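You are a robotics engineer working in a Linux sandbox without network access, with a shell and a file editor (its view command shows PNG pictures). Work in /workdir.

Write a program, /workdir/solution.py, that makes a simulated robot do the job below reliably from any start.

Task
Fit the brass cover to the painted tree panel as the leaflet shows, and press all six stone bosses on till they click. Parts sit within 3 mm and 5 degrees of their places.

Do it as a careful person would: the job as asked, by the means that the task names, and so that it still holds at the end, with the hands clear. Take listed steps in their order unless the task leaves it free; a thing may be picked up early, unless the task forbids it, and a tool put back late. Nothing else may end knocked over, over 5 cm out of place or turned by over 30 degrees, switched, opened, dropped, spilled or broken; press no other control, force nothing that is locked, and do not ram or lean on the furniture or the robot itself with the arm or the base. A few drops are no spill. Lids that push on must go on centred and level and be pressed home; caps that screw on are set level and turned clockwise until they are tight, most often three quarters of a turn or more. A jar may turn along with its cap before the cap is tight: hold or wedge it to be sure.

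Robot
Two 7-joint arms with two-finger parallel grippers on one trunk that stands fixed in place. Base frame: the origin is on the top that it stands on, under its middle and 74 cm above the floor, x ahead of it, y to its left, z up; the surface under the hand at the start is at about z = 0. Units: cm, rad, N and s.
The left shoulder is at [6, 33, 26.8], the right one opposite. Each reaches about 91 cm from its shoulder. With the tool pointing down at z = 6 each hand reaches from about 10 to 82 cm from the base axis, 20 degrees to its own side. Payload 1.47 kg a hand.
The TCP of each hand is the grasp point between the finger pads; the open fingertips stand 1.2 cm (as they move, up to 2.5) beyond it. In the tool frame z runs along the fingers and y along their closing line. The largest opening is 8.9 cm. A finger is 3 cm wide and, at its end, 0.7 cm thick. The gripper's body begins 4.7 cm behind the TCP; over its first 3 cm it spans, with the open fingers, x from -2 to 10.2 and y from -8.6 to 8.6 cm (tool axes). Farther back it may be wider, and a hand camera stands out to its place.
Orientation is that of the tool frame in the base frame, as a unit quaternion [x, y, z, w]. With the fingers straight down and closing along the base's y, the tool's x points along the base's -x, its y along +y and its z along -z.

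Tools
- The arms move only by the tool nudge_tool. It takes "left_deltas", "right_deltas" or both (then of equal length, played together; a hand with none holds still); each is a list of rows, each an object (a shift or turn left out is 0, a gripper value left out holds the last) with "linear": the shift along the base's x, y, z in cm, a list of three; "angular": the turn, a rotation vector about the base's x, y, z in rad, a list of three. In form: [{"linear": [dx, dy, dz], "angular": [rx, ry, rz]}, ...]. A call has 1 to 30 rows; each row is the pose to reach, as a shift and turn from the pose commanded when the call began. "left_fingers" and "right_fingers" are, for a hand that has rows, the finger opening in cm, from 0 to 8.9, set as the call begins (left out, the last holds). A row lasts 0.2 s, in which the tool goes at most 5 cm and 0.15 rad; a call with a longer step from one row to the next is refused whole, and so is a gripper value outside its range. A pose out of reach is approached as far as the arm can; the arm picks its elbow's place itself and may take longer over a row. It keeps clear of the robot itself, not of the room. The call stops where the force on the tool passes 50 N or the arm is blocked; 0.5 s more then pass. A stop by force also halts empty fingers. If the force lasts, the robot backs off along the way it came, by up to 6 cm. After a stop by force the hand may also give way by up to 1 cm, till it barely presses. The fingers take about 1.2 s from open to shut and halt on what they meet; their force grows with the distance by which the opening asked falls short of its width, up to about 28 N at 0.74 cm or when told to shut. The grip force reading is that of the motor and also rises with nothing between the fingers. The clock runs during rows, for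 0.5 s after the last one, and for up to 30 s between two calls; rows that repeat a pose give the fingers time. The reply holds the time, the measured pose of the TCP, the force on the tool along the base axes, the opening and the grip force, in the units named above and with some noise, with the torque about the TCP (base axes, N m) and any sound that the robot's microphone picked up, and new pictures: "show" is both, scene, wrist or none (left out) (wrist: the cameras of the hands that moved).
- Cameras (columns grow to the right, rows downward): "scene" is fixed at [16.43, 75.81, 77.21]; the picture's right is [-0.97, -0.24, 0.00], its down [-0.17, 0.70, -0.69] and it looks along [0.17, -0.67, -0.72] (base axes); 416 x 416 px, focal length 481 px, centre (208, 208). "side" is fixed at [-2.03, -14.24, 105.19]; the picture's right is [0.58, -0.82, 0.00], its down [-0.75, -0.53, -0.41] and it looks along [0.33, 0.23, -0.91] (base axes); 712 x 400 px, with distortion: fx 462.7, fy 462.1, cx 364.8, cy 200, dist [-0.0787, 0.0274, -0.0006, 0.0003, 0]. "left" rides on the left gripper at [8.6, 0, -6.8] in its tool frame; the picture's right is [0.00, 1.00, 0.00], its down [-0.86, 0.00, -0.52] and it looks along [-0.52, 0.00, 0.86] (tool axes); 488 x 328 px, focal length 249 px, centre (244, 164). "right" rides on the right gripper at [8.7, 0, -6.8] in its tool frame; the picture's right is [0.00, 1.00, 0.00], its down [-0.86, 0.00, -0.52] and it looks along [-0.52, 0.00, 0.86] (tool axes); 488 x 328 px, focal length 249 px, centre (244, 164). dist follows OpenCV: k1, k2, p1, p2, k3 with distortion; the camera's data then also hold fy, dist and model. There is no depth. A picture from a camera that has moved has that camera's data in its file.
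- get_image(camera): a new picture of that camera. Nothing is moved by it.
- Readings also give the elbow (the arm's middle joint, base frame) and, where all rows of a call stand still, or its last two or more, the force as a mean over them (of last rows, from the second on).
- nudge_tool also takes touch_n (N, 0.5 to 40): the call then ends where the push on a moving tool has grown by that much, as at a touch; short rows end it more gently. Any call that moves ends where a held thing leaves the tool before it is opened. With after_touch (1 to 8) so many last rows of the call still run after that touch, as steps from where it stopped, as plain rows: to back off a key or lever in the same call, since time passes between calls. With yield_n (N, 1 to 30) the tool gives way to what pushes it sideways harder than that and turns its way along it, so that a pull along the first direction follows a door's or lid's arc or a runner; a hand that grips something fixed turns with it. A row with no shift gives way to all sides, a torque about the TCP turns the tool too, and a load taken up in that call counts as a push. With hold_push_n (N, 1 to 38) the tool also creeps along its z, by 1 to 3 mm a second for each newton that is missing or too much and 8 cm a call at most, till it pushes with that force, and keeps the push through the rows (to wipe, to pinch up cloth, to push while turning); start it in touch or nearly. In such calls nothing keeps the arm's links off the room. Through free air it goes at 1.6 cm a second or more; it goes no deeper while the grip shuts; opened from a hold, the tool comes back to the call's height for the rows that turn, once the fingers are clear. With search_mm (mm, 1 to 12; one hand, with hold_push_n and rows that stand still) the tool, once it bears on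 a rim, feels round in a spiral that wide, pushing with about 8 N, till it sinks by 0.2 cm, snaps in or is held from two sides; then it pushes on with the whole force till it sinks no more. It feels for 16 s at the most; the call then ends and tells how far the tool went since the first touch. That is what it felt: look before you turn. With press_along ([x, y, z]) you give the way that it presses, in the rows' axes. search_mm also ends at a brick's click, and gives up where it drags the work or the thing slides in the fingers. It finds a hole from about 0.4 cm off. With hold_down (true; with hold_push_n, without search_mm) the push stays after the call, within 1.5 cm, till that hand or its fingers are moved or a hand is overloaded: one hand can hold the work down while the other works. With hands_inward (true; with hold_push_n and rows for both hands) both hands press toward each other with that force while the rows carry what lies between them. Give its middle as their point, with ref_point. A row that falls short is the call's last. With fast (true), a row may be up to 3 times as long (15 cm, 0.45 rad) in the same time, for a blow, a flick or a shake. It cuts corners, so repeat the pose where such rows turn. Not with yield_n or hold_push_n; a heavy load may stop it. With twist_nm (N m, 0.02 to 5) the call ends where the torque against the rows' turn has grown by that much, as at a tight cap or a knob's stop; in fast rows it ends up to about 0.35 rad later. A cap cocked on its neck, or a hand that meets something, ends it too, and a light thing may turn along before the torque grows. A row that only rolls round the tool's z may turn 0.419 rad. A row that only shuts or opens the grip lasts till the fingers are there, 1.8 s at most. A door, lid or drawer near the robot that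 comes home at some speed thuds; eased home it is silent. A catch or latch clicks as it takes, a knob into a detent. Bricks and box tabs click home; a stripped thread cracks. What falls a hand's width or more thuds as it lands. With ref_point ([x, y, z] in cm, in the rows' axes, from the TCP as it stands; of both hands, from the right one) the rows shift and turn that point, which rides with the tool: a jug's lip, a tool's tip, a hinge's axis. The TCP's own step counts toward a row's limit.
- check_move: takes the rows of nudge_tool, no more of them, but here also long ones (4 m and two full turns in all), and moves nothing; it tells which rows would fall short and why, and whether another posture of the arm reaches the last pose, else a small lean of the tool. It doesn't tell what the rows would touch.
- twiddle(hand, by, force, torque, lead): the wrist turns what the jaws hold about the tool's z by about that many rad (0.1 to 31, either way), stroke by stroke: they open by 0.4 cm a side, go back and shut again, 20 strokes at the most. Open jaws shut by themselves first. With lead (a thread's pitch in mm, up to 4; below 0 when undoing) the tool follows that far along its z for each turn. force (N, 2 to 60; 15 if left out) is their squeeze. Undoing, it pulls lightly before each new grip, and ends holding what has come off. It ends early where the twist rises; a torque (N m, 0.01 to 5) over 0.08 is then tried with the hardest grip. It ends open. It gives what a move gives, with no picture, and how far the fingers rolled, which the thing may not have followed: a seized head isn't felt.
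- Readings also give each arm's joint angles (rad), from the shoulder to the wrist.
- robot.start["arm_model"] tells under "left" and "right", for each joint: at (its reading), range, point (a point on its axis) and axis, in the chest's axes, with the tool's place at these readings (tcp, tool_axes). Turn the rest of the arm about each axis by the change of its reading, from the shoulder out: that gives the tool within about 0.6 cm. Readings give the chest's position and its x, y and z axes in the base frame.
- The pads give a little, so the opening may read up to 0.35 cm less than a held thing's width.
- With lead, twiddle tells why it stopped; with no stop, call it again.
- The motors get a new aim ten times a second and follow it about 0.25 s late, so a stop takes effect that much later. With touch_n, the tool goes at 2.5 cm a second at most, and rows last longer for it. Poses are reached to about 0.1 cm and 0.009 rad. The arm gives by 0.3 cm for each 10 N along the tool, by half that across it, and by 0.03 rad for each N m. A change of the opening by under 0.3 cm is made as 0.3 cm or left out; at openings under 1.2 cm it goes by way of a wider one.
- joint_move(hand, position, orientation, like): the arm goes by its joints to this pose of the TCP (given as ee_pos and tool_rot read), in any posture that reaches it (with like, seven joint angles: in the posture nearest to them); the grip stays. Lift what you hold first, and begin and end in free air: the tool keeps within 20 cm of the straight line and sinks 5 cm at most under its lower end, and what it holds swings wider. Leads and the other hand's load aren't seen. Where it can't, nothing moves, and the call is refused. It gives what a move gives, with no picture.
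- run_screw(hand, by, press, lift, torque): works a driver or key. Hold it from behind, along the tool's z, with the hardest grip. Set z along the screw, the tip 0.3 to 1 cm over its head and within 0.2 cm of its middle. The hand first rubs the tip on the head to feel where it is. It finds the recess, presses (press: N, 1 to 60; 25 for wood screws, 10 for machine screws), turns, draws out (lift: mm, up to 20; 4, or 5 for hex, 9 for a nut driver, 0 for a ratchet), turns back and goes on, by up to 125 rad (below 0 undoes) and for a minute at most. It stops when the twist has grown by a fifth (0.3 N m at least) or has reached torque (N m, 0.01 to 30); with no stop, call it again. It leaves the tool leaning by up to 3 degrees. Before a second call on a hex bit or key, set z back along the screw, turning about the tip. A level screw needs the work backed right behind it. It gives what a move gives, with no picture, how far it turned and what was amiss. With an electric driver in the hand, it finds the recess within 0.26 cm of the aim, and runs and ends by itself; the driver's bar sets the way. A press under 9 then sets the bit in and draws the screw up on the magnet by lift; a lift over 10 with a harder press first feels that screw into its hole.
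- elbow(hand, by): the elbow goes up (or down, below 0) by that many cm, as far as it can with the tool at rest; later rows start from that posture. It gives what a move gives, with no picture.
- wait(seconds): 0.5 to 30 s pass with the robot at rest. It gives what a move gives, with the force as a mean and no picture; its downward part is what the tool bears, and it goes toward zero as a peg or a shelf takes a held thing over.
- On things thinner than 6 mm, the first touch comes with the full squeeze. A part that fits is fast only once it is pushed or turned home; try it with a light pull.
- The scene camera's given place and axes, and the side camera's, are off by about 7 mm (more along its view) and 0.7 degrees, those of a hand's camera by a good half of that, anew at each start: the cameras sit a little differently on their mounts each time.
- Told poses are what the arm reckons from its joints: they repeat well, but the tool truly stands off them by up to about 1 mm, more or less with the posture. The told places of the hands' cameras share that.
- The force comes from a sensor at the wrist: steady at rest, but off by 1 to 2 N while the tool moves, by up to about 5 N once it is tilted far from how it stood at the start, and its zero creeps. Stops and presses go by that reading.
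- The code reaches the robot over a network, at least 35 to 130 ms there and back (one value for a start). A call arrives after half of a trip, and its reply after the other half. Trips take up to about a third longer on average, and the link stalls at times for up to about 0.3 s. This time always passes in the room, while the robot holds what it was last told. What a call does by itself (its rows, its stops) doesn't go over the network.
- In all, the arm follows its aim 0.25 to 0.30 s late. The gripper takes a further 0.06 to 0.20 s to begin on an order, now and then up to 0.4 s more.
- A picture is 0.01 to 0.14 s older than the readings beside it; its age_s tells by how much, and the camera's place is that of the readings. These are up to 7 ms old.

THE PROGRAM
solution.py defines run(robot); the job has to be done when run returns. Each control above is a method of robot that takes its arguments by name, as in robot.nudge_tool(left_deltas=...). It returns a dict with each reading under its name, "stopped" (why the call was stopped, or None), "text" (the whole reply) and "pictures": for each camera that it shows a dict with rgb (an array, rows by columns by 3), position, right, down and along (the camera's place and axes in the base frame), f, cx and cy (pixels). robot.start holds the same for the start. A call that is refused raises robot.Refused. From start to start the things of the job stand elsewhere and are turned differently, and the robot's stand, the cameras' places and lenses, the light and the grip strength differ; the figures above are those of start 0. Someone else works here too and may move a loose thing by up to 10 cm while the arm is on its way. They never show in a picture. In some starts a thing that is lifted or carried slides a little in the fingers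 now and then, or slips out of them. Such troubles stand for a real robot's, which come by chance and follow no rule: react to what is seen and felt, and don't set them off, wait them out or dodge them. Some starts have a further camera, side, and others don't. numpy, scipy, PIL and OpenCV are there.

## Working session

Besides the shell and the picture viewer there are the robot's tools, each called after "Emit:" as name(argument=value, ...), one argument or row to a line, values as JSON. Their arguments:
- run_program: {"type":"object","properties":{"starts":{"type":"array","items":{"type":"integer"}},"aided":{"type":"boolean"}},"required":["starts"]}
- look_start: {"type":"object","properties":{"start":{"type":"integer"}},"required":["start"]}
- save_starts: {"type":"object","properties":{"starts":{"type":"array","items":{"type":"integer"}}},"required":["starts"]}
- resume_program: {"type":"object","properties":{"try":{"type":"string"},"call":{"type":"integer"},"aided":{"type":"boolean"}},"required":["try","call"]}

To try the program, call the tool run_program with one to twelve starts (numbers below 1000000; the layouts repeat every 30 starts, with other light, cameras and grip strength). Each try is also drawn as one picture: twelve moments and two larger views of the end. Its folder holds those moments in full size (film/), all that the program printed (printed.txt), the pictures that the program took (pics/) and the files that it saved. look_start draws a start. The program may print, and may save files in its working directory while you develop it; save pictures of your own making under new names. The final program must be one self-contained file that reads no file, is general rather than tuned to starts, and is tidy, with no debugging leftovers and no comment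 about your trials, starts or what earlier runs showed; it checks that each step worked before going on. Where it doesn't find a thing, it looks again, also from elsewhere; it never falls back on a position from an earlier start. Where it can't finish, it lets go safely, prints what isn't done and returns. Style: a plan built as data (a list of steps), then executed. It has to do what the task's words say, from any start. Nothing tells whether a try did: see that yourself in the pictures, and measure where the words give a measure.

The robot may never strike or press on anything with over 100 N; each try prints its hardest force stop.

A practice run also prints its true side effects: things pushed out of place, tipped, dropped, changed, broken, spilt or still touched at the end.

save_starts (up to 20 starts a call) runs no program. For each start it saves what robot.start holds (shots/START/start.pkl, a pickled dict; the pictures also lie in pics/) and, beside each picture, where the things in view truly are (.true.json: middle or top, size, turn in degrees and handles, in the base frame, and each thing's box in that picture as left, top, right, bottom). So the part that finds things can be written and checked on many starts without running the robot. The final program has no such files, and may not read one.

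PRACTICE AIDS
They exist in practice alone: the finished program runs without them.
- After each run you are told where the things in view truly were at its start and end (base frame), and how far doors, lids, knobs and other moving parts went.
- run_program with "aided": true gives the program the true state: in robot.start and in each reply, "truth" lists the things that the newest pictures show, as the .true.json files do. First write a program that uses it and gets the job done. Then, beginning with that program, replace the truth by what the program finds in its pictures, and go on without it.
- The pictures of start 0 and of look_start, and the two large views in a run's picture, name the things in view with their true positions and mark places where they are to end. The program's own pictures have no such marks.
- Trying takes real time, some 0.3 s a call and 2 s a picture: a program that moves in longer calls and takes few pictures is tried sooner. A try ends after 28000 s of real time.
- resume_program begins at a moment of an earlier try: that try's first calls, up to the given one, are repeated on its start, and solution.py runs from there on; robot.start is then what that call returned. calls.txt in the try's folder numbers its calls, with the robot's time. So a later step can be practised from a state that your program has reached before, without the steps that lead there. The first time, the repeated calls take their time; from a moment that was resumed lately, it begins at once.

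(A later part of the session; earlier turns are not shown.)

```bash
cd /workdir && cat src/30_hand.py src/40_grasp.py
```

```text
class Setback(Exception):
    """Something went wrong that a fresh attempt may put right."""


class Link:
    """The robot, its latest readings and the sounds heard since they were last cleared."""

    def __init__(self, robot):
        self.robot, self.reading, self.sounds = robot, robot.start, []

    def call(self, control, **arguments):
        try:
            reply = getattr(self.robot, control)(**arguments)
        except self.robot.Refused as refusal:
            raise Setback(f"{control} was refused: {refusal}") from refusal
        if "time" in reply:
            self.reading = reply
        if reply.get("heard"):
            self.sounds.append(str(reply["heard"]))
        return reply


class Hand:
    """One arm with its gripper and camera. Its poses are in the frame that both hands share."""
    LEAST_GAP = 13.3

    def __init__(self, link, side):
        self.link, self.side = link, side
        self.arm = Arm(link.robot.start, side)
        self.other = self.room = self.held = None
        self.mount, self.offset, self.tint = np.eye(4), np.eye(4), np.zeros(2)
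        self.width = 0.0
        self.mishaps = []
        outward, radius = (40, 37) if side == "left" else (-22, 35)
        self.parking = shift(*SHOULDERS[side], 42) @ turn(Z, outward) @ shift(radius) @ turn(Z, 180) @ DOWN
        self.parked_posture = self.arm.solve(self.parking[None])[0][0]

    def read(self, name):
        return np.array(self.link.reading[f"{self.side}_{name}"], float)

    @property
    def tool(self):
        return self.offset @ pose(Rotation.from_quat(self.read("tool_rot")).as_matrix(), self.read("ee_pos"))

    @property
    def posture(self):
        return self.read("joint angles")

    @property
    def force(self):
        return self.read("wrist_force")

    @property
    def opening(self):
        return float(self.read("gripper_width"))

    @property
    def has_lost_hold(self):
        return self.held is not None and self.opening < self.width - 0.6

    def view(self):
        picture = self.link.call("get_image", camera=self.side)["pictures"][self.side]
        painted = self.room.painted if self.room else []
        return View(picture, self.tool, self.opening, self.offset, self.mount, self.tint, painted)

    def view_from(self, tool):
        self.travel(tool)
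        return self.view()

    def is_nearer_to(self, point):
        return (point[..., 1] > self.room.panel[1, 3]) == (self.side == "left")

    def gaps(self, postures, other_posture):
        """The arm's distance from the other arm in each posture, or 0 where its links meet the room."""
        links, others = self.arm.links(postures), self.other.arm.links(other_posture[None])[0]
        gaps = np.linalg.norm(links[:, 6:, None] - others, axis=-1).min((1, 2))
        if self.room:
            outer = links[:, 8:-3]
            gaps *= (outer[..., 2] - 5.5 > look_up(self.room.for_links, outer)).all(1)
        return gaps

    def rate(self, tools, opening):
        """A cost for standing at each pose, infinite where the arm or the gripper has no room."""
        costs = np.array([np.inf, 5, 2.5, 1, 0.3, 0])[self.room.spare(apply(tools, gripper_points(opening)))]
        free = np.isfinite(costs)
        if free.any():
            postures, reached = self.arm.solve(tools[free])
            gaps = self.gaps(postures, self.other.parked_posture)
            margins = np.minimum(postures - self.arm.limits[:, 0], self.arm.limits[:, 1] - postures)
            strain = (3 * np.maximum(0.6 - margins, 0).sum(1) + 2 * np.maximum(-postures[:, 1] - 0.8, 0)
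                      + 2 * np.maximum(0.9 - postures[:, 3], 0) + 3 * np.maximum(0.4 - np.abs(postures[:, 5]), 0)
                      + 0.15 * np.abs(postures[:, 6]) + np.maximum(self.LEAST_GAP + 5 - gaps, 0))
            costs[free] += np.where(reached & (gaps > self.LEAST_GAP), strain, np.inf)
        for mishap in self.mishaps:
            apart = np.linalg.norm(tools[:, :2, 3] - mishap[:2, 3], axis=1)
            costs += 8 / (1 + apart + 3 * np.linalg.norm(tools[:, :3, :3] - mishap[:3, :3], axis=(1, 2)))
        return costs

    def detours(self, tools):
        """A cost for how far each pose is from the arm's present posture."""
        return 0.3 * np.abs(self.arm.solve(tools)[0] - self.posture).max(1)

    def way_is_clear(self, start, end):
        """Whether the joints can go evenly from one posture to another; near its ends the way may be as tight as they."""
        postures = np.linspace(start, end, int(np.abs(end - start).max() / 0.06) + 3)
        gaps = self.gaps(postures, self.other.posture)
        if gaps.min() < min(self.LEAST_GAP, gaps[0]) - 0.3:
            return False
        if self.room is None:
            return True
        points = gripper_points(round(self.opening, 1))
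        if self.held:
            points = np.vstack([points, apply(self.held.pose, self.held.kind.points)])
        points = apply(self.arm.forward(postures)[0], points)
        spare, lowest = self.room.spare(points - 0.3 * Z), points[..., 2].min(1)
        needed = np.full(len(postures), 4)
        for k in (0, -1):
            near = np.linalg.norm(points - points[k], axis=-1).max(1) < 5
            needed[near] = np.minimum(needed[near], spare[k])
        return (spare >= needed).all() and spare[-1] > 0 and lowest.min() > min(7.5, lowest[0], lowest[-1]) - 0.5

    def route_to(self, goal):
        """The postures of the shortest clear way to a pose, direct or over one or two higher stations."""
        @functools.cache
        def is_clear(a, b):
            return reached[b] and self.way_is_clear(postures[a], postures[b])

        def length(route):
            return np.abs(np.diff(postures[route], axis=0)).max(1).sum() + 0.4 * len(route)

        offsets = box((-10, -3, 4), (-7, 0, 7), (4, 12, 26))
        ends = [self.tool, goal]
        stations = np.array(ends + [self.parking] + [shift(*offset) @ end for end in ends for offset in offsets])
        postures, reached = self.arm.solve(stations)
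        postures[0] = self.posture
        if is_clear(0, 1):
            return postures[:2]
        firsts = [k for k in range(2, len(stations)) if is_clear(0, k)]
        lasts = [k for k in range(2, len(stations)) if reached[k] and is_clear(k, 1)]
        routes = [[0, a, 1] if a == b else [0, a, b, 1] for a in firsts for b in lasts]
        for route in sorted(routes, key=length):
            if len(route) == 3 or is_clear(*route[1:3]):
                return postures[route]
        raise Setback(f"the {self.side} hand finds no clear way")

    def stages(self, start, end):
        """Postures that cut a way into stages which are short and straight enough for joint_move."""
        for count in range(1, 8):
            postures = np.linspace(start, end, 2 * count + 1)
            places = self.arm.forward(postures)[0][:, :3, 3]
            bulges = places[1::2] - (places[:-1:2] + places[2::2]) / 2
            if np.abs(end - start).max() < 2.2 * count and np.abs(bulges).max() < 10 and bulges[:, 2].min() > -3.5:
                break
        return postures[2::2]

    @contextlib.contextmanager
    def trying(self, goal):
        """Remember a pose at which something goes wrong, so that others are preferred next time."""
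        try:
            yield
        except Setback:
            if not self.has_lost_hold:
                self.mishaps.append(goal)
            raise

    def travel(self, goal):
        """Go by the joints to a pose in free air."""
        with self.trying(goal):
            route = self.route_to(goal)
            postures = np.vstack([self.stages(start, end) for start, end in zip(route, route[1:])])
            for told, posture in zip([*self.arm.forward(postures)[0][:-1], inverse(self.offset) @ goal], postures):
                self.link.call("joint_move", hand=self.side, position=told[:3, 3].tolist(), like=posture.tolist(),
                               orientation=Rotation.from_matrix(told[:3, :3]).as_quat().tolist())
                self.feel_hold()
                if not self.arrived(self.offset @ told):
                    raise Setback(f"the {self.side} hand was stopped on its way: {self.link.reading['stopped']}")

    def park(self):
        if distance(self.tool, self.parking) > 2:
            self.travel(self.parking)

    def feel_hold(self):
        if self.has_lost_hold:
            raise Setback(f"the {self.held.kind.name} slipped out of the fingers")

    def slide(self, goal, pace=3.0, rests=0, opening=None, **options):
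        """Go straight to a pose by so many cm a row. Tells whether the hand got there unhindered."""
        start, end = inverse(self.offset) @ self.tool, inverse(self.offset) @ goal
        move, rotation = end[:3, 3] - start[:3, 3], rotation_between(start, end)
        count = int(np.clip(np.ceil(max(np.linalg.norm(move) / pace, np.linalg.norm(rotation) / 0.1)), 1, 30 - rests))
        shares = np.minimum(np.arange(1, count + rests + 1) / count, 1)
        options[f"{self.side}_deltas"] = [{"linear": (share * move).tolist(), "angular": (share * rotation).tolist()}
                                          for share in shares]
        if opening is not None:
            options[f"{self.side}_fingers"] = float(opening)
        self.link.call("nudge_tool", **options)
        self.feel_hold()
        return self.arrived(goal)

    def arrived(self, goal):
        there = distance(self.tool, goal) < 0.5 and np.linalg.norm(rotation_between(self.tool, goal)) < 0.04
        return there and not self.link.reading["stopped"]

    def set_fingers(self, opening):
        self.slide(self.tool, opening=opening)

    def rise(self, height, pace=1.2):
        return self.slide(shift(z=height) @ self.tool, pace)

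    def let_go(self):
        self.held = None
        self.set_fingers(self.width + LET_GO)
        self.slide(self.tool @ shift(z=-2.5), pace=0.6)

    def bear(self, force):
        """Move the hand's aim so that the force on the tool comes to the given one."""
        motion = self.arm.give(self.posture, self.force - force)
        self.slide(placed(twist(motion) @ self.tool, self.tool[:3, 3] + motion[:3]), pace=0.2, rests=2)


# ---------------------------------------------------------------- choosing grasps and places

BITE = 0.3
CARRY_HEIGHT = 8.0


@dataclass(eq=False)
class Grasp:
    """How a hand takes a part: the tool's pose, the part in the tool frame, its width and the opening on the way in."""
    hand: Hand
    part: Part
    tool: np.ndarray
    held: Part
    width: float
    opening: float
    cost: float


def is_level(part):
    return tilt_of(part.pose) < 0.5


def pinches(part):
    """Places to pinch a part, as (point, closing line, width, cost) in its own frame."""
    kind, up = part.kind, part.pose[2, :3]
    if kind.form == "strip":
        line, width = (Y, 2.4) if abs(up[2]) > 0.7 else (Z, PLATE)
        return [(along * X, sense * line, width, 0.15 * abs(along))
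                for along in (0, 1.8, -1.8, 3.5, -3.5, 5.5, -5.5) for sense in (1, -1)]
    if kind.form == "arch":
        radials = [(turn(Z, angle)[:3, 0], abs(angle) / 10) for angle in (0, 15, -15, 30, -30)]
        return [(3.45 * radial, sense * radial, 1.85, cost) for radial, cost in radials for sense in (1, -1)]
    across = np.cross(Z, up) if np.hypot(*up[:2]) > 0.01 else X
    lines = [turn(Z, angle)[:3, :3] @ unit(across) for angle in range(0, 360, 15)]
    return [(np.zeros(3), line, 2 * kind.half_length, 5 * abs(line @ up)) for line in lines if abs(line @ up) < 0.2]


def grasps_of(part, hand, leans, spots):
    """The hand's feasible grasps, with the tool at such leans (pitch, roll) and the pinch at such spots of the pads.

    Pads that come down rolled turn the part along with them as they close.
    """
    options = []
    for point, line, width, cost in pinches(part):
        line = part.pose[:3, :3] @ line
        down = unit(line * line[2] - Z)
        frame = pose(np.column_stack([np.cross(line, down), line, down]), apply(part.pose, [point])[0])
        for (pitch, roll), (aside, bite) in itertools.product(leans, spots):
            pads = turn(Y, pitch) @ shift(-aside, 0, bite - fingertip(width))
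            held = Part(part.kind, inverse(frame @ pads) @ part.pose)
            awkward = abs(pitch) / 40 + abs(roll) / 4 + abs(aside) + 4 * max(BITE - bite, 0)
            options.append((frame @ turn(X, roll) @ pads, held, cost + awkward))
    tools, gaps = np.array([tool for tool, _, _ in options]), (1.8, 1.0, 0.6)
    ratings = np.array([hand.rate(tools, width + gap) + extra for gap, extra in zip(gaps, (0, 1.5, 4))])
    ratings += 2.5 * (not hand.is_nearer_to(part.pose[:3, 3]))
    return [Grasp(hand, part, tool, held, width, width + gaps[rating.argmin()], cost + rating.min())
            for (tool, held, cost), rating in zip(options, ratings.T) if np.isfinite(rating.min())]


def seating(hand, held, width, seat):
    """The best pose of the tool for putting what it holds on its seat, and that pose's cost."""
    yaws = {"strip": (0, 180), "arch": (0,), "boss": range(0, 360, 15)}[held.kind.form]
    tools = np.array([seat @ turn(Z, yaw) @ inverse(held.pose) for yaw in yaws])
    costs = hand.rate(tools, width + LET_GO)
    return tools[costs.argmin()], costs.min()


def grasp_for_fitting(part, hands, seat):
    """The best grasp from straight above with which a level part can go on its seat, or None."""
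    def total(grasp):
        held = grasp.held
        end_in_sight = part.kind.form != "strip" or 6 < held.pose[0, 3] + part.kind.half_length < 8.5
        return grasp.cost + 4 * (not end_in_sight) + seating(grasp.hand, held, grasp.width, seat)[1]

    spots = [(0, BITE)] + ([(0.7, BITE), (-0.7, BITE)] if part.kind.form == "boss" else [])
    options = []
    for hand in hands if is_level(part) else []:
        grasps = sorted(grasps_of(part, hand, [(0, 0)], spots), key=lambda grasp: grasp.cost)
        options += [(total(grasp), grasp) for grasp in grasps[:3 if part.kind.form == "boss" else 14]]
    cost, grasp = min(options, key=first, default=(np.inf, None))
    return grasp if np.isfinite(cost) else None


def rounds_left(kind, matrix):
    """How many more times a part let go in this attitude has to be taken up and turned, with a risk added."""
    tilt = tilt_of(matrix)
    if kind.form == "boss":
        return tilt / 100 if tilt <= 30 else 1 + abs(tilt - 85) / 200 if 65 <= tilt <= 110 else 2.5
    if tilt < 3:
        return 0
    rolled = kind.form == "strip" and abs(matrix[2, 0]) < 0.05 and 35 < tilt <= 52
    return 0.3 + tilt / 200 if rolled else np.inf


def releases(held, width):
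    """Poses of the tool, best first, for setting what it holds down at the origin, each with a cost."""
    upright = righted(DOWN @ held.pose) @ inverse(held.pose)
    orientations = [upright] + [DOWN @ turn(Y, pitch) for pitch in range(-20, 66, 5)]
    if held.kind.form == "strip":
        orientations += [turn(X, roll) @ DOWN for roll in (40, -40, 45, -45)]
    options = []
    for orientation in orientations:
        tool = placed(orientation, -orientation[:3, :3] @ held.pose[:3, 3])
        part_low = apply(tool @ held.pose, held.kind.vertices)[:, 2].min()
        fall = max(0, part_low + 0.22 - apply(tool, gripper_points(width + LET_GO))[:, 2].min())
        cost = 20 * rounds_left(held.kind, tool @ held.pose) + 6 * fall + (180 - tilt_of(tool)) / 40
        if fall < 0.7 and np.isfinite(cost):
            options.append((cost, shift(z=fall - part_low) @ tool))
    return sorted(options, key=first)


def free_place(hand, held, width, near):
    """Where on the board or the table to set down what a hand holds: the tool's pose and a cost."""
    room = hand.room
    spots = GRID[::6, ::6][room.on_table[::6, ::6] & ~room.on_panel[::6, ::6]]
    spots[:, 2] = look_up(room.ground, spots)
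    margin = 2.5 if held.kind.form == "boss" else 1.0
    highest, lowest = grown(room.heights[0], margin), -grown(-np.where(room.on_table, room.ground, -1), margin)
    spots = spots[look_up(highest, spots) - look_up(lowest, spots) < 0.1]
    reaches = np.array([np.linalg.norm(spots[:, :2] - shoulder, axis=1) for shoulder in SHOULDERS.values()])
    remote = (np.linalg.norm(spots - near, axis=1) / 12 + np.maximum(np.abs(reaches - 45) - 13, 0).sum(0) / 6
              + 2 * (spots[:, 2] == 0) + 2 * (look_up(grown(room.tall, 9), spots) > 0))
    best = (None, np.inf)
    for cost, release in releases(held, width)[:4]:
        tools, costs = [], []
        for yaw in range(0, 360, 20):
            points = apply(turn(Z, yaw) @ release @ held.pose, held.kind.points[::3]) + spots[:, None]
            level = look_up(highest, points).max(1) - look_up(lowest, points).min(1) < 0.1
            for k in np.flatnonzero(level)[np.argsort(remote[level])][:30:4]:
                tools.append(shift(*spots[k]) @ turn(Z, yaw) @ release)
                costs.append(cost + remote[k])
        if tools and cost < best[1]:
            costs = np.array(costs) + hand.rate(np.array(tools), width + LET_GO)
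            best = min(best, (tools[costs.argmin()], costs.min()), key=lambda option: option[1])
    return best


def grasp_for_turning(part, hands):
    """The best grasp with which a part can be set down nearer to upright and in the open, or None."""
    spots = [(0, BITE), (0, 0.6), (0, 0.1)]
    leans = [(pitch, 0) for pitch in (0, -10, -20, 10, 20, 35, 50, 60)]
    if part.kind.form == "boss":
        spots += [(aside, bite) for aside in (-1.0, 1.0) for bite in (0.1, 0.3, 0.5)]
    if part.kind.form == "strip":
        spots += [(0, -0.1)]
        leans += [(pitch, roll) for pitch in (0, 20) for roll in (6, -6, 12, -12)]
    ranked, outcomes = [], {}
    for hand in hands:
        for grasp in grasps_of(part, hand, leans, spots):
            held = grasp.held
            key = tuple(np.round(np.r_[held.pose[:3, 2:].ravel(), abs(held.pose[0, 0])], 1))
            if key not in outcomes:
                outcomes[key] = min([cost for cost, _ in releases(held, grasp.width)], default=np.inf)
            ranked.append((grasp.cost + outcomes[key], grasp))
    for cost, grasp in sorted(ranked, key=first)[:8]:
        if np.isfinite(cost + free_place(grasp.hand, grasp.held, grasp.width, part.pose[:3, 3])[1]):
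            return grasp
    return None
```

```bash
cd /workdir && cat src/50_work.py src/60_plan.py
```

```text
# ---------------------------------------------------------------- looking

SURVEYS = [(34, 7), (28, 12), (38, 20)]


def sight(orientation, target, height, side=0.0, ahead=0.44):
    """The tool pose whose camera has a target in the clear part of its picture."""
    return placed(orientation, target) @ shift(ahead * height - 8.6, -side * height, 6.8 - height)


class Observer:
    """Finds the panel and the parts, and keeps the map of the room up to date."""

    def __init__(self, link):
        self.link = link
        self.left, self.right = self.hands = [Hand(link, side) for side in ("left", "right")]
        self.left.other, self.right.other = self.right, self.left
        self.room = self.painting = None
        self.loose_counts = {LONG_STRIP: 2, SHORT_STRIP: 2, ARCH: 1, RED_BOSS: 4, GREEN_BOSS: 2}
        self.sighted = []

    def set_room(self, panel, leaflet):
        self.room = self.left.room = self.right.room = Room(panel, leaflet)

    def find_panel(self):
        """Find the panel roughly, from high up. Till it is measured, the leaflet is taken to touch the board."""
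        self.right.park()
        for x, y in ((32, 0), (32, 18), (36, -14), (42, 6), (26, 8)):
            panel = spot_panel(self.left.view_from(sight(turn(Z, 180) @ turn(Y, 31) @ DOWN, (x, y, 0), 38, ahead=0.6)))
            if panel is not None:
                return self.set_room(panel, panel @ shift(BOARD_HALF[0]))
        raise Setback("the panel is not in sight")

    def calibrate(self, side):
        """Calibrate a hand's camera on the panel. The left hand's view of the panel sets the shared frame."""
        hand, sense = (self.left, 1) if side == "left" else (self.right, -1)
        hand.other.park()
        views, target = [], self.room.panel[:3, 3] + PANEL_TOP * Z
        for yaw, height, aside in ((90, 19, 0), (130, 28, 0.2), (180, 20, 0), (230, 28, -0.2), (270, 19, 0)):
            tools = np.array([sight(turn(Z, sense * yaw + change) @ DOWN, target, height, aside, 0.52)
                              for change in (0, 20, -20)])
            views.append(hand.view_from(tools[np.argmin(hand.rate(tools, WIDE_OPEN) + (0, 2, 2))]))
        mount, panel, misfit = calibrate(views, self.room.panel)
        if misfit > 0.6:
            hand.mishaps.append(hand.tool)
            raise Setback("the panel's edges do not fit the pictures")
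        hand.mount, hand.tint = mount, hand.tint + tint_of(views, panel)
        if hand is self.left:
            self.set_room(panel, self.room.leaflet)
            self.painting = Painting(views, panel, [self.room.clutter(view) for view in views])
        else:
            hand.offset = self.room.panel @ inverse(panel)

    def find_leaflet(self):
        views, edge = [], self.room.panel @ shift(BOARD_HALF[0])
        for y in (-10, 10, 0, -20):
            views += self.look_round(apply(edge, [(-2, y, 0)])[0], 34, [(0, 0.44)], (0, 30, -30), self.right)
            leaflet = spot_leaflet(views, edge, ((-2, 12), (-20, 20)), 0.5) if len(views) > 1 else None
            leaflet = None if leaflet is None else spot_leaflet(views, leaflet, ((-1, 1), (-1, 1)), 0.2)
            if leaflet is not None:
                return self.set_room(self.room.panel, leaflet)
        raise Setback("the leaflet is not in sight")

    def look_round(self, target, height, angles, yaws=range(0, 360, 30), favourite=None):
        """Views of a point at some angles (aside, ahead), by the hand and from the side that are the easiest."""
        stances = [(turn(Z, yaw) @ turn(Y, pitch) @ DOWN, abs(pitch) / 12) for pitch in (0, 15, -15, 30) for yaw in yaws]
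        tools = np.array([sight(orientation, target, height, *angle) for orientation, _ in stances for angle in angles])
        options = []
        for hand in self.hands:
            ratings = hand.rate(shift(z=-1) @ tools, WIDE_OPEN) + hand.detours(tools)
            ratings += 4 * (hand is not favourite if favourite else not hand.is_nearer_to(target))
            costs = ratings.reshape(len(stances), -1).mean(1) + [cost for _, cost in stances]
            options.append((costs.min(), hand, tools.reshape(len(stances), -1, 4, 4)[costs.argmin()]))
        cost, hand, tools = min(options, key=first)
        if not np.isfinite(cost):
            return []
        hand.other.park()
        if hand.opening < WIDE_OPEN - 1:
            hand.set_fingers(WIDE_OPEN)
        return [hand.view_from(tool) for tool in tools]

    def survey(self, height, margin):
        """See every place within a margin of the board thrice, map the loose things and list the parts among them."""
        room, views = self.room, []
        lacking = 3 * grown(room.on_board, margin) * room.on_table * (room.heights[-1] < 7)
        for hand in sorted(self.hands, key=lambda hand: -distance(hand.tool, hand.parking)):
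            for _ in range(9):
                need = cv2.GaussianBlur(lacking * hand.is_nearer_to(GRID), (0, 0), 5 / CELL)
                if need.max() < 0.3:
                    break
                target = GRID[np.unravel_index(need.argmax(), GRID_SHAPE)]
                looks = self.look_round(target, height, [(0, 0.44)], favourite=hand)
                seen = [on_grid(view, ~room.clutter(view), 2.0) > 0.99 for view in looks]
                seen.append(np.linalg.norm(GRID - target, axis=-1) < 6)
                lacking = np.maximum(lacking - np.any(seen, 0), 0)
                views += looks
        room.carve(views)
        self.sighted = [self.recognise(rough, views) for rough in room.find_loose() if self.kinds_like(rough)]

    def kinds_like(self, part):
        return [kind for kind in KINDS if kind.form == part.kind.form and self.loose_counts[kind]]

    def recognise(self, rough, views):
        return self.room.recognise(self.kinds_like(rough), levelled(rough.pose), views)

    def inspect(self, sighted):
        """Look closely at a sighted part and map what stands round it. Gives the part, or None, and the views."""
        position = sighted.pose[:3, 3]
        if sighted.kind.form == "strip":
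            yaws = [heading_of(sighted.pose) + end + aside for end in (0, 180) for aside in (0, 20, -20, 45, -45, 90)]
            views = self.look_round(position, 24, [(0.38, 0.47), (-0.38, 0.47)], yaws)
        else:
            views = self.look_round(position, 18, [(0.38, 0.5), (-0.38, 0.5), (0, 0.4 if sighted.kind is ARCH else 0.15)])
        self.sighted.remove(sighted)
        if views:
            self.room.carve(views)
            part = self.recognise(sighted, views)
            if part.misfit < 0.2 and part.gain > 0.3 * part.kind.area * len(views):
                self.sighted.append(part)
                return part, views
        return None, views

    def loose_parts(self, kind):
        """Closely seen parts of a kind with their views, the handiest first, surveying anew from other places."""
        def order(part):
            return not look_up(self.room.on_panel, part.pose[:3, 3]), part.kind is not kind, not is_level(part)

        for survey in [None] + SURVEYS:
            if survey:
                self.survey(*survey)
            for sighted in sorted((part for part in self.sighted if part.kind.form == kind.form), key=order):
                part, views = self.inspect(sighted)
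                if part is None and survey is None:
                    break
                if part and part.kind is kind:
                    yield part, views

    def follow_panel(self, hand, view):
        held = [apply(hand.tool, solid) for solid in hand.held.solids()] if hand.held else []
        panel = self.painting.follow(view, self.room.panel, self.room.clutter(view) | view.cover(held, 5))
        if panel is not None:
            self.room.panel = panel

    def measure_hold(self, hand, view):
        """See how a part sits in the fingers."""
        kind, tool = hand.held.kind, hand.tool
        evidence = Evidence([view], [self.room.clutter(view) | view.cover(solids_of(self.sighted), 4)])
        spread = (0.5, 0.5, 0.03, 0.003, 0.003, 0.05 * (kind.form != "boss"))
        part = evidence.fit(kind, tool @ hand.held.pose, spread)
        if part.misfit < 0.2:
            hand.held = Part(kind, inverse(tool) @ part.pose)

    def shows_in_place(self, views, kind, place):
        part = Part(kind, self.room.panel @ place)
        ignored = [view.behind_fingers() | (self.room.clutter(view) & ~view.cover(part.solids())) for view in views]
        return Evidence(views, ignored).judge(kind, part.pose).misfit < 0.35


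# ---------------------------------------------------------------- handling

PRESS_FORCES = (12, 25, 34, 41, 46, 49, 55, 62)


class Worker(Observer):
    """Carries out the steps of the plan."""

    def pick(self, grasp):
        """Take a part, lift it and see how it sits in the fingers."""
        hand, part = grasp.hand, grasp.part
        hand.other.park()
        if abs(hand.opening - grasp.opening) > 0.3:
            hand.set_fingers(grasp.opening)
        hand.travel(shift(z=max(5.0, CARRY_HEIGHT - part.pose[2, 3])) @ grasp.tool)
        seen = self.room.evidence([hand.view()], part.pose[:3, 3]).slid(part.kind, part.pose)
        if seen.misfit > 0.3 or distance(seen.pose, part.pose) > 0.8:
            raise Setback(f"the {part.kind.name} is no longer where it was")
        tool = seen.pose @ inverse(part.pose) @ grasp.tool
        with hand.trying(tool):
            hand.slide(shift(z=2.5) @ tool, pace=1.0)
            if not hand.slide(tool, pace=0.4, touch_n=6):
                raise Setback(f"the fingers met something on the way to the {part.kind.name}")
            hand.set_fingers(0)
            if not -0.5 < hand.opening - grasp.width < 0.3:
                raise Setback(f"the fingers did not close on the {part.kind.name}")
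        self.sighted.remove(part)
        slack = (inverse(hand.tool) @ tool)[:3, 3] * (1, 0, 1)
        hand.held, hand.width = Part(part.kind, shift(*slack) @ grasp.held.pose), grasp.width
        hand.rise(CARRY_HEIGHT - apply(part.pose, part.kind.vertices)[:, 2].min())
        self.measure_hold(hand, hand.view())

    def set_down(self, hand):
        """Put what the hand holds on a free place, as nearly upright as it can."""
        name = hand.held.kind.name
        tool, cost = free_place(hand, hand.held, hand.width, hand.tool[:3, 3] * (1, 1, 0))
        if not np.isfinite(cost):
            raise Setback(f"there is no free place for the {name}")
        hand.travel(shift(z=CARRY_HEIGHT - 2) @ tool)
        with hand.trying(tool):
            hand.slide(shift(z=2.5) @ tool, pace=1.2)
            hand.slide(tool, pace=0.25, touch_n=3)
            if distance(hand.tool, tool) > 1.1:
                raise Setback(f"the place for the {name} is not free")
        self.sighted.append(Part(hand.held.kind, hand.tool @ hand.held.pose))
        hand.let_go()
        hand.rise(5)

    def choose_grasp(self, kind, place):
        """A grasp on a loose part of a kind, and whether the part can go straight to its place with it."""
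        for part, views in self.loose_parts(kind):
            self.room.carve(views, without=part)
            fitting = grasp_for_fitting(part, self.hands, self.room.panel @ place)
            turning = None if fitting and fitting.cost < 5 else grasp_for_turning(part, self.hands)
            if turning and (fitting is None or turning.cost + 3 < fitting.cost):
                return turning, False
            if fitting:
                return fitting, True
            self.room.carve(views)
        raise Setback(f"no {kind.name} lies where it can be grasped")

    def fetch(self, kind, place):
        """A hand that holds a part of a kind, ready to put it in its place."""
        for _ in range(6):
            grasp, fits = self.choose_grasp(kind, place)
            self.pick(grasp)
            if fits:
                return grasp.hand
            self.set_down(grasp.hand)
        raise Setback(f"the {kind.name} does not come to lie flat")

    def line_up(self, hand, place):
        """Carry a part over its pins. Gives the tool's pose at which it will be seated."""
        tool, cost = seating(hand, hand.held, hand.width, self.room.panel @ place)
        if not np.isfinite(cost):
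            raise Setback(f"the {hand.held.kind.name} cannot reach its place as it is held")
        seat = inverse(self.room.panel) @ tool @ hand.held.pose
        hand.travel(shift(z=CARRY_HEIGHT - place[2, 3] + hand.held.kind.underside) @ tool)
        self.follow_panel(hand, hand.view())
        return self.room.panel @ seat @ inverse(hand.held.pose)

    def lower(self, hand, tool, place):
        """Lower a part onto its pins, feeling for them if it catches. Tells whether it is down."""
        def is_down():
            return hand.tool[2, 3] - tool[2, 3] < (0.4 if kind.form == "boss" else 0.25)

        kind = hand.held.kind
        for gap in (1.0, 0.35):
            hand.slide(shift(z=PIN_TOP - place[2, 3] + kind.underside + gap) @ tool, pace=0.5)
        self.link.sounds.clear()
        hand.slide(shift(z=-0.5) @ tool, pace=0.12, touch_n=7)
        if not is_down():
            hand.slide(hand.tool, rests=2, search_mm=3, hold_push_n=10)
        return is_down()

    def put_on(self, kind, place):
        """Fetch a part, set it on its pins and see that it stays there."""
        hand = self.fetch(kind, place)
        if not self.lower(hand, self.line_up(hand, place), place):
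            raise Setback(f"the {kind.name} does not go down on its pins")
        hand.let_go()
        hand.rise(4)
        view = hand.view()
        self.follow_panel(hand, view)
        if not self.shows_in_place([view], kind, place):
            raise Setback(f"the {kind.name} is not in its place")
        self.room.places.append((kind, place))
        self.loose_counts[kind] -= 1
        self.room.update()

    def has_clicked(self):
        return any(word in sound for sound in self.link.sounds for word in ("snap", "click"))

    def press(self, kind, place):
        """Press a boss with the shut fingertips, straight down and ever harder, till it clicks."""
        if self.has_clicked():
            return
        top = self.room.panel @ place @ shift(z=kind.vertices[:, 2].max() + fingertip(0))
        tools = np.array([top @ turn(Z, yaw) @ DOWN for yaw in range(0, 360, 15)])
        options = [(cost + 3 * (distance(hand.tool, top) > 15), hand, tool) for hand in self.hands
                   for tool, cost in zip(tools, hand.rate(shift(z=1) @ tools, 0) + hand.detours(tools))]
        _, hand, tool = min(options, key=first)
        hand.other.park()
        hand.set_fingers(0)
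        hand.travel(shift(z=3) @ tool)
        with hand.trying(tool):
            hand.slide(shift(z=0.6) @ tool, pace=1.0, rests=2)
            unloaded = hand.force
            hand.slide(shift(z=-0.6) @ tool, pace=0.12, touch_n=4)
            for force in PRESS_FORCES:
                if not self.has_clicked():
                    hand.bear(unloaded + force * Z)
            hand.bear(unloaded)
            hand.rise(5)
            if not self.has_clicked():
                raise Setback(f"the {kind.name} does not click")

    def check_cover(self):
        """Look at the whole panel once more."""
        views = self.look_round(self.room.panel[:3, 3] + PANEL_TOP * Z, 28, [(0.2, 0.44), (-0.2, 0.44)])
        for kind, place in self.room.places:
            if not self.shows_in_place(views, kind, place):
                raise Setback(f"a {kind.name} is out of its place")

    def recover(self):
        """Bring both hands into free air, empty."""
        for hand in self.hands:
            if hand.has_lost_hold:
                hand.held = None
            if hand.tool[2, 3] < 11:
                if not hand.held:
                    hand.set_fingers(min(WIDE_OPEN, hand.opening + LET_GO))
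                hand.rise(11.5 - hand.tool[2, 3])
            if hand.held:
                self.set_down(hand)

    def stand_clear(self):
        """Let go of whatever is still held, on the spot if need be, and park both hands."""
        for _ in range(3):
            with contextlib.suppress(Setback):
                self.recover()
        for hand in self.hands:
            with contextlib.suppress(Setback):
                if hand.held:
                    hand.slide(shift(z=-hand.tool[2, 3]) @ hand.tool, pace=0.5, touch_n=3)
                    hand.let_go()
                    hand.rise(8)
                hand.park()

    def carry_out(self, step):
        """Do one step, with fresh attempts after setbacks. Tells whether it is done."""
        for _ in range(step.attempts):
            try:
                self.recover()
                step.action(self, *step.arguments)
                return True
            except Setback as setback:
                print(f"{step.name}: {setback}")
                self.sighted = []
        return False


# ---------------------------------------------------------------- the plan

@dataclass
class Step:
    """One step: a method of Worker, its arguments and how often it may be attempted."""
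    name: str
    action: Callable
    arguments: tuple = ()
    attempts: int = 3


def build_plan():
    """The preparations, then the leaflet's steps in its order. Places are in the panel's frame."""
    def plate(name, kind, x, y, yaw=0):
        place = shift(x, y, PANEL_TOP + PLATE / 2) @ turn(Z, yaw)
        return [Step(f"lay the {name}", Worker.put_on, (kind, place), 8)]

    def bosses(names, kind, pins):
        places = [shift(*pin, PANEL_TOP + PLATE + COLLAR / 2) for pin in pins]
        return [Step(f"{verb} the {name} {kind.name}", action, (kind, place), attempts)
                for name, place in zip(names, places)
                for verb, action, attempts in (("set", Worker.put_on, 8), ("press", Worker.press, 3))]

    x, y = CORNER_PINS[0]
    return [
        Step("find the panel", Worker.find_panel),
        Step("calibrate the left camera", Worker.calibrate, ("left",)),
        Step("calibrate the right camera", Worker.calibrate, ("right",)),
        Step("find the leaflet", Worker.find_leaflet),
        *plate("right long strip", LONG_STRIP, 0, -y),
        *plate("left long strip", LONG_STRIP, 0, y),
        *plate("top short strip", SHORT_STRIP, x, 0, 90),
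        *plate("bottom short strip", SHORT_STRIP, -x, 0, 90),
        *bosses(("top left", "top right", "bottom left", "bottom right"), RED_BOSS, CORNER_PINS),
        *plate("arch", ARCH, ARCH_PINS[0][0], 0),
        *bosses(("left", "right"), GREEN_BOSS, ARCH_PINS),
        Step("check the cover", Worker.check_cover),
    ]


def run(robot):
    worker, undone = Worker(Link(robot)), build_plan()
    while undone and worker.carry_out(undone[0]):
        undone.pop(0)
    worker.stand_clear()
    print("Not done: " + "; ".join(step.name for step in undone) if undone else "The cover is fitted.")
```

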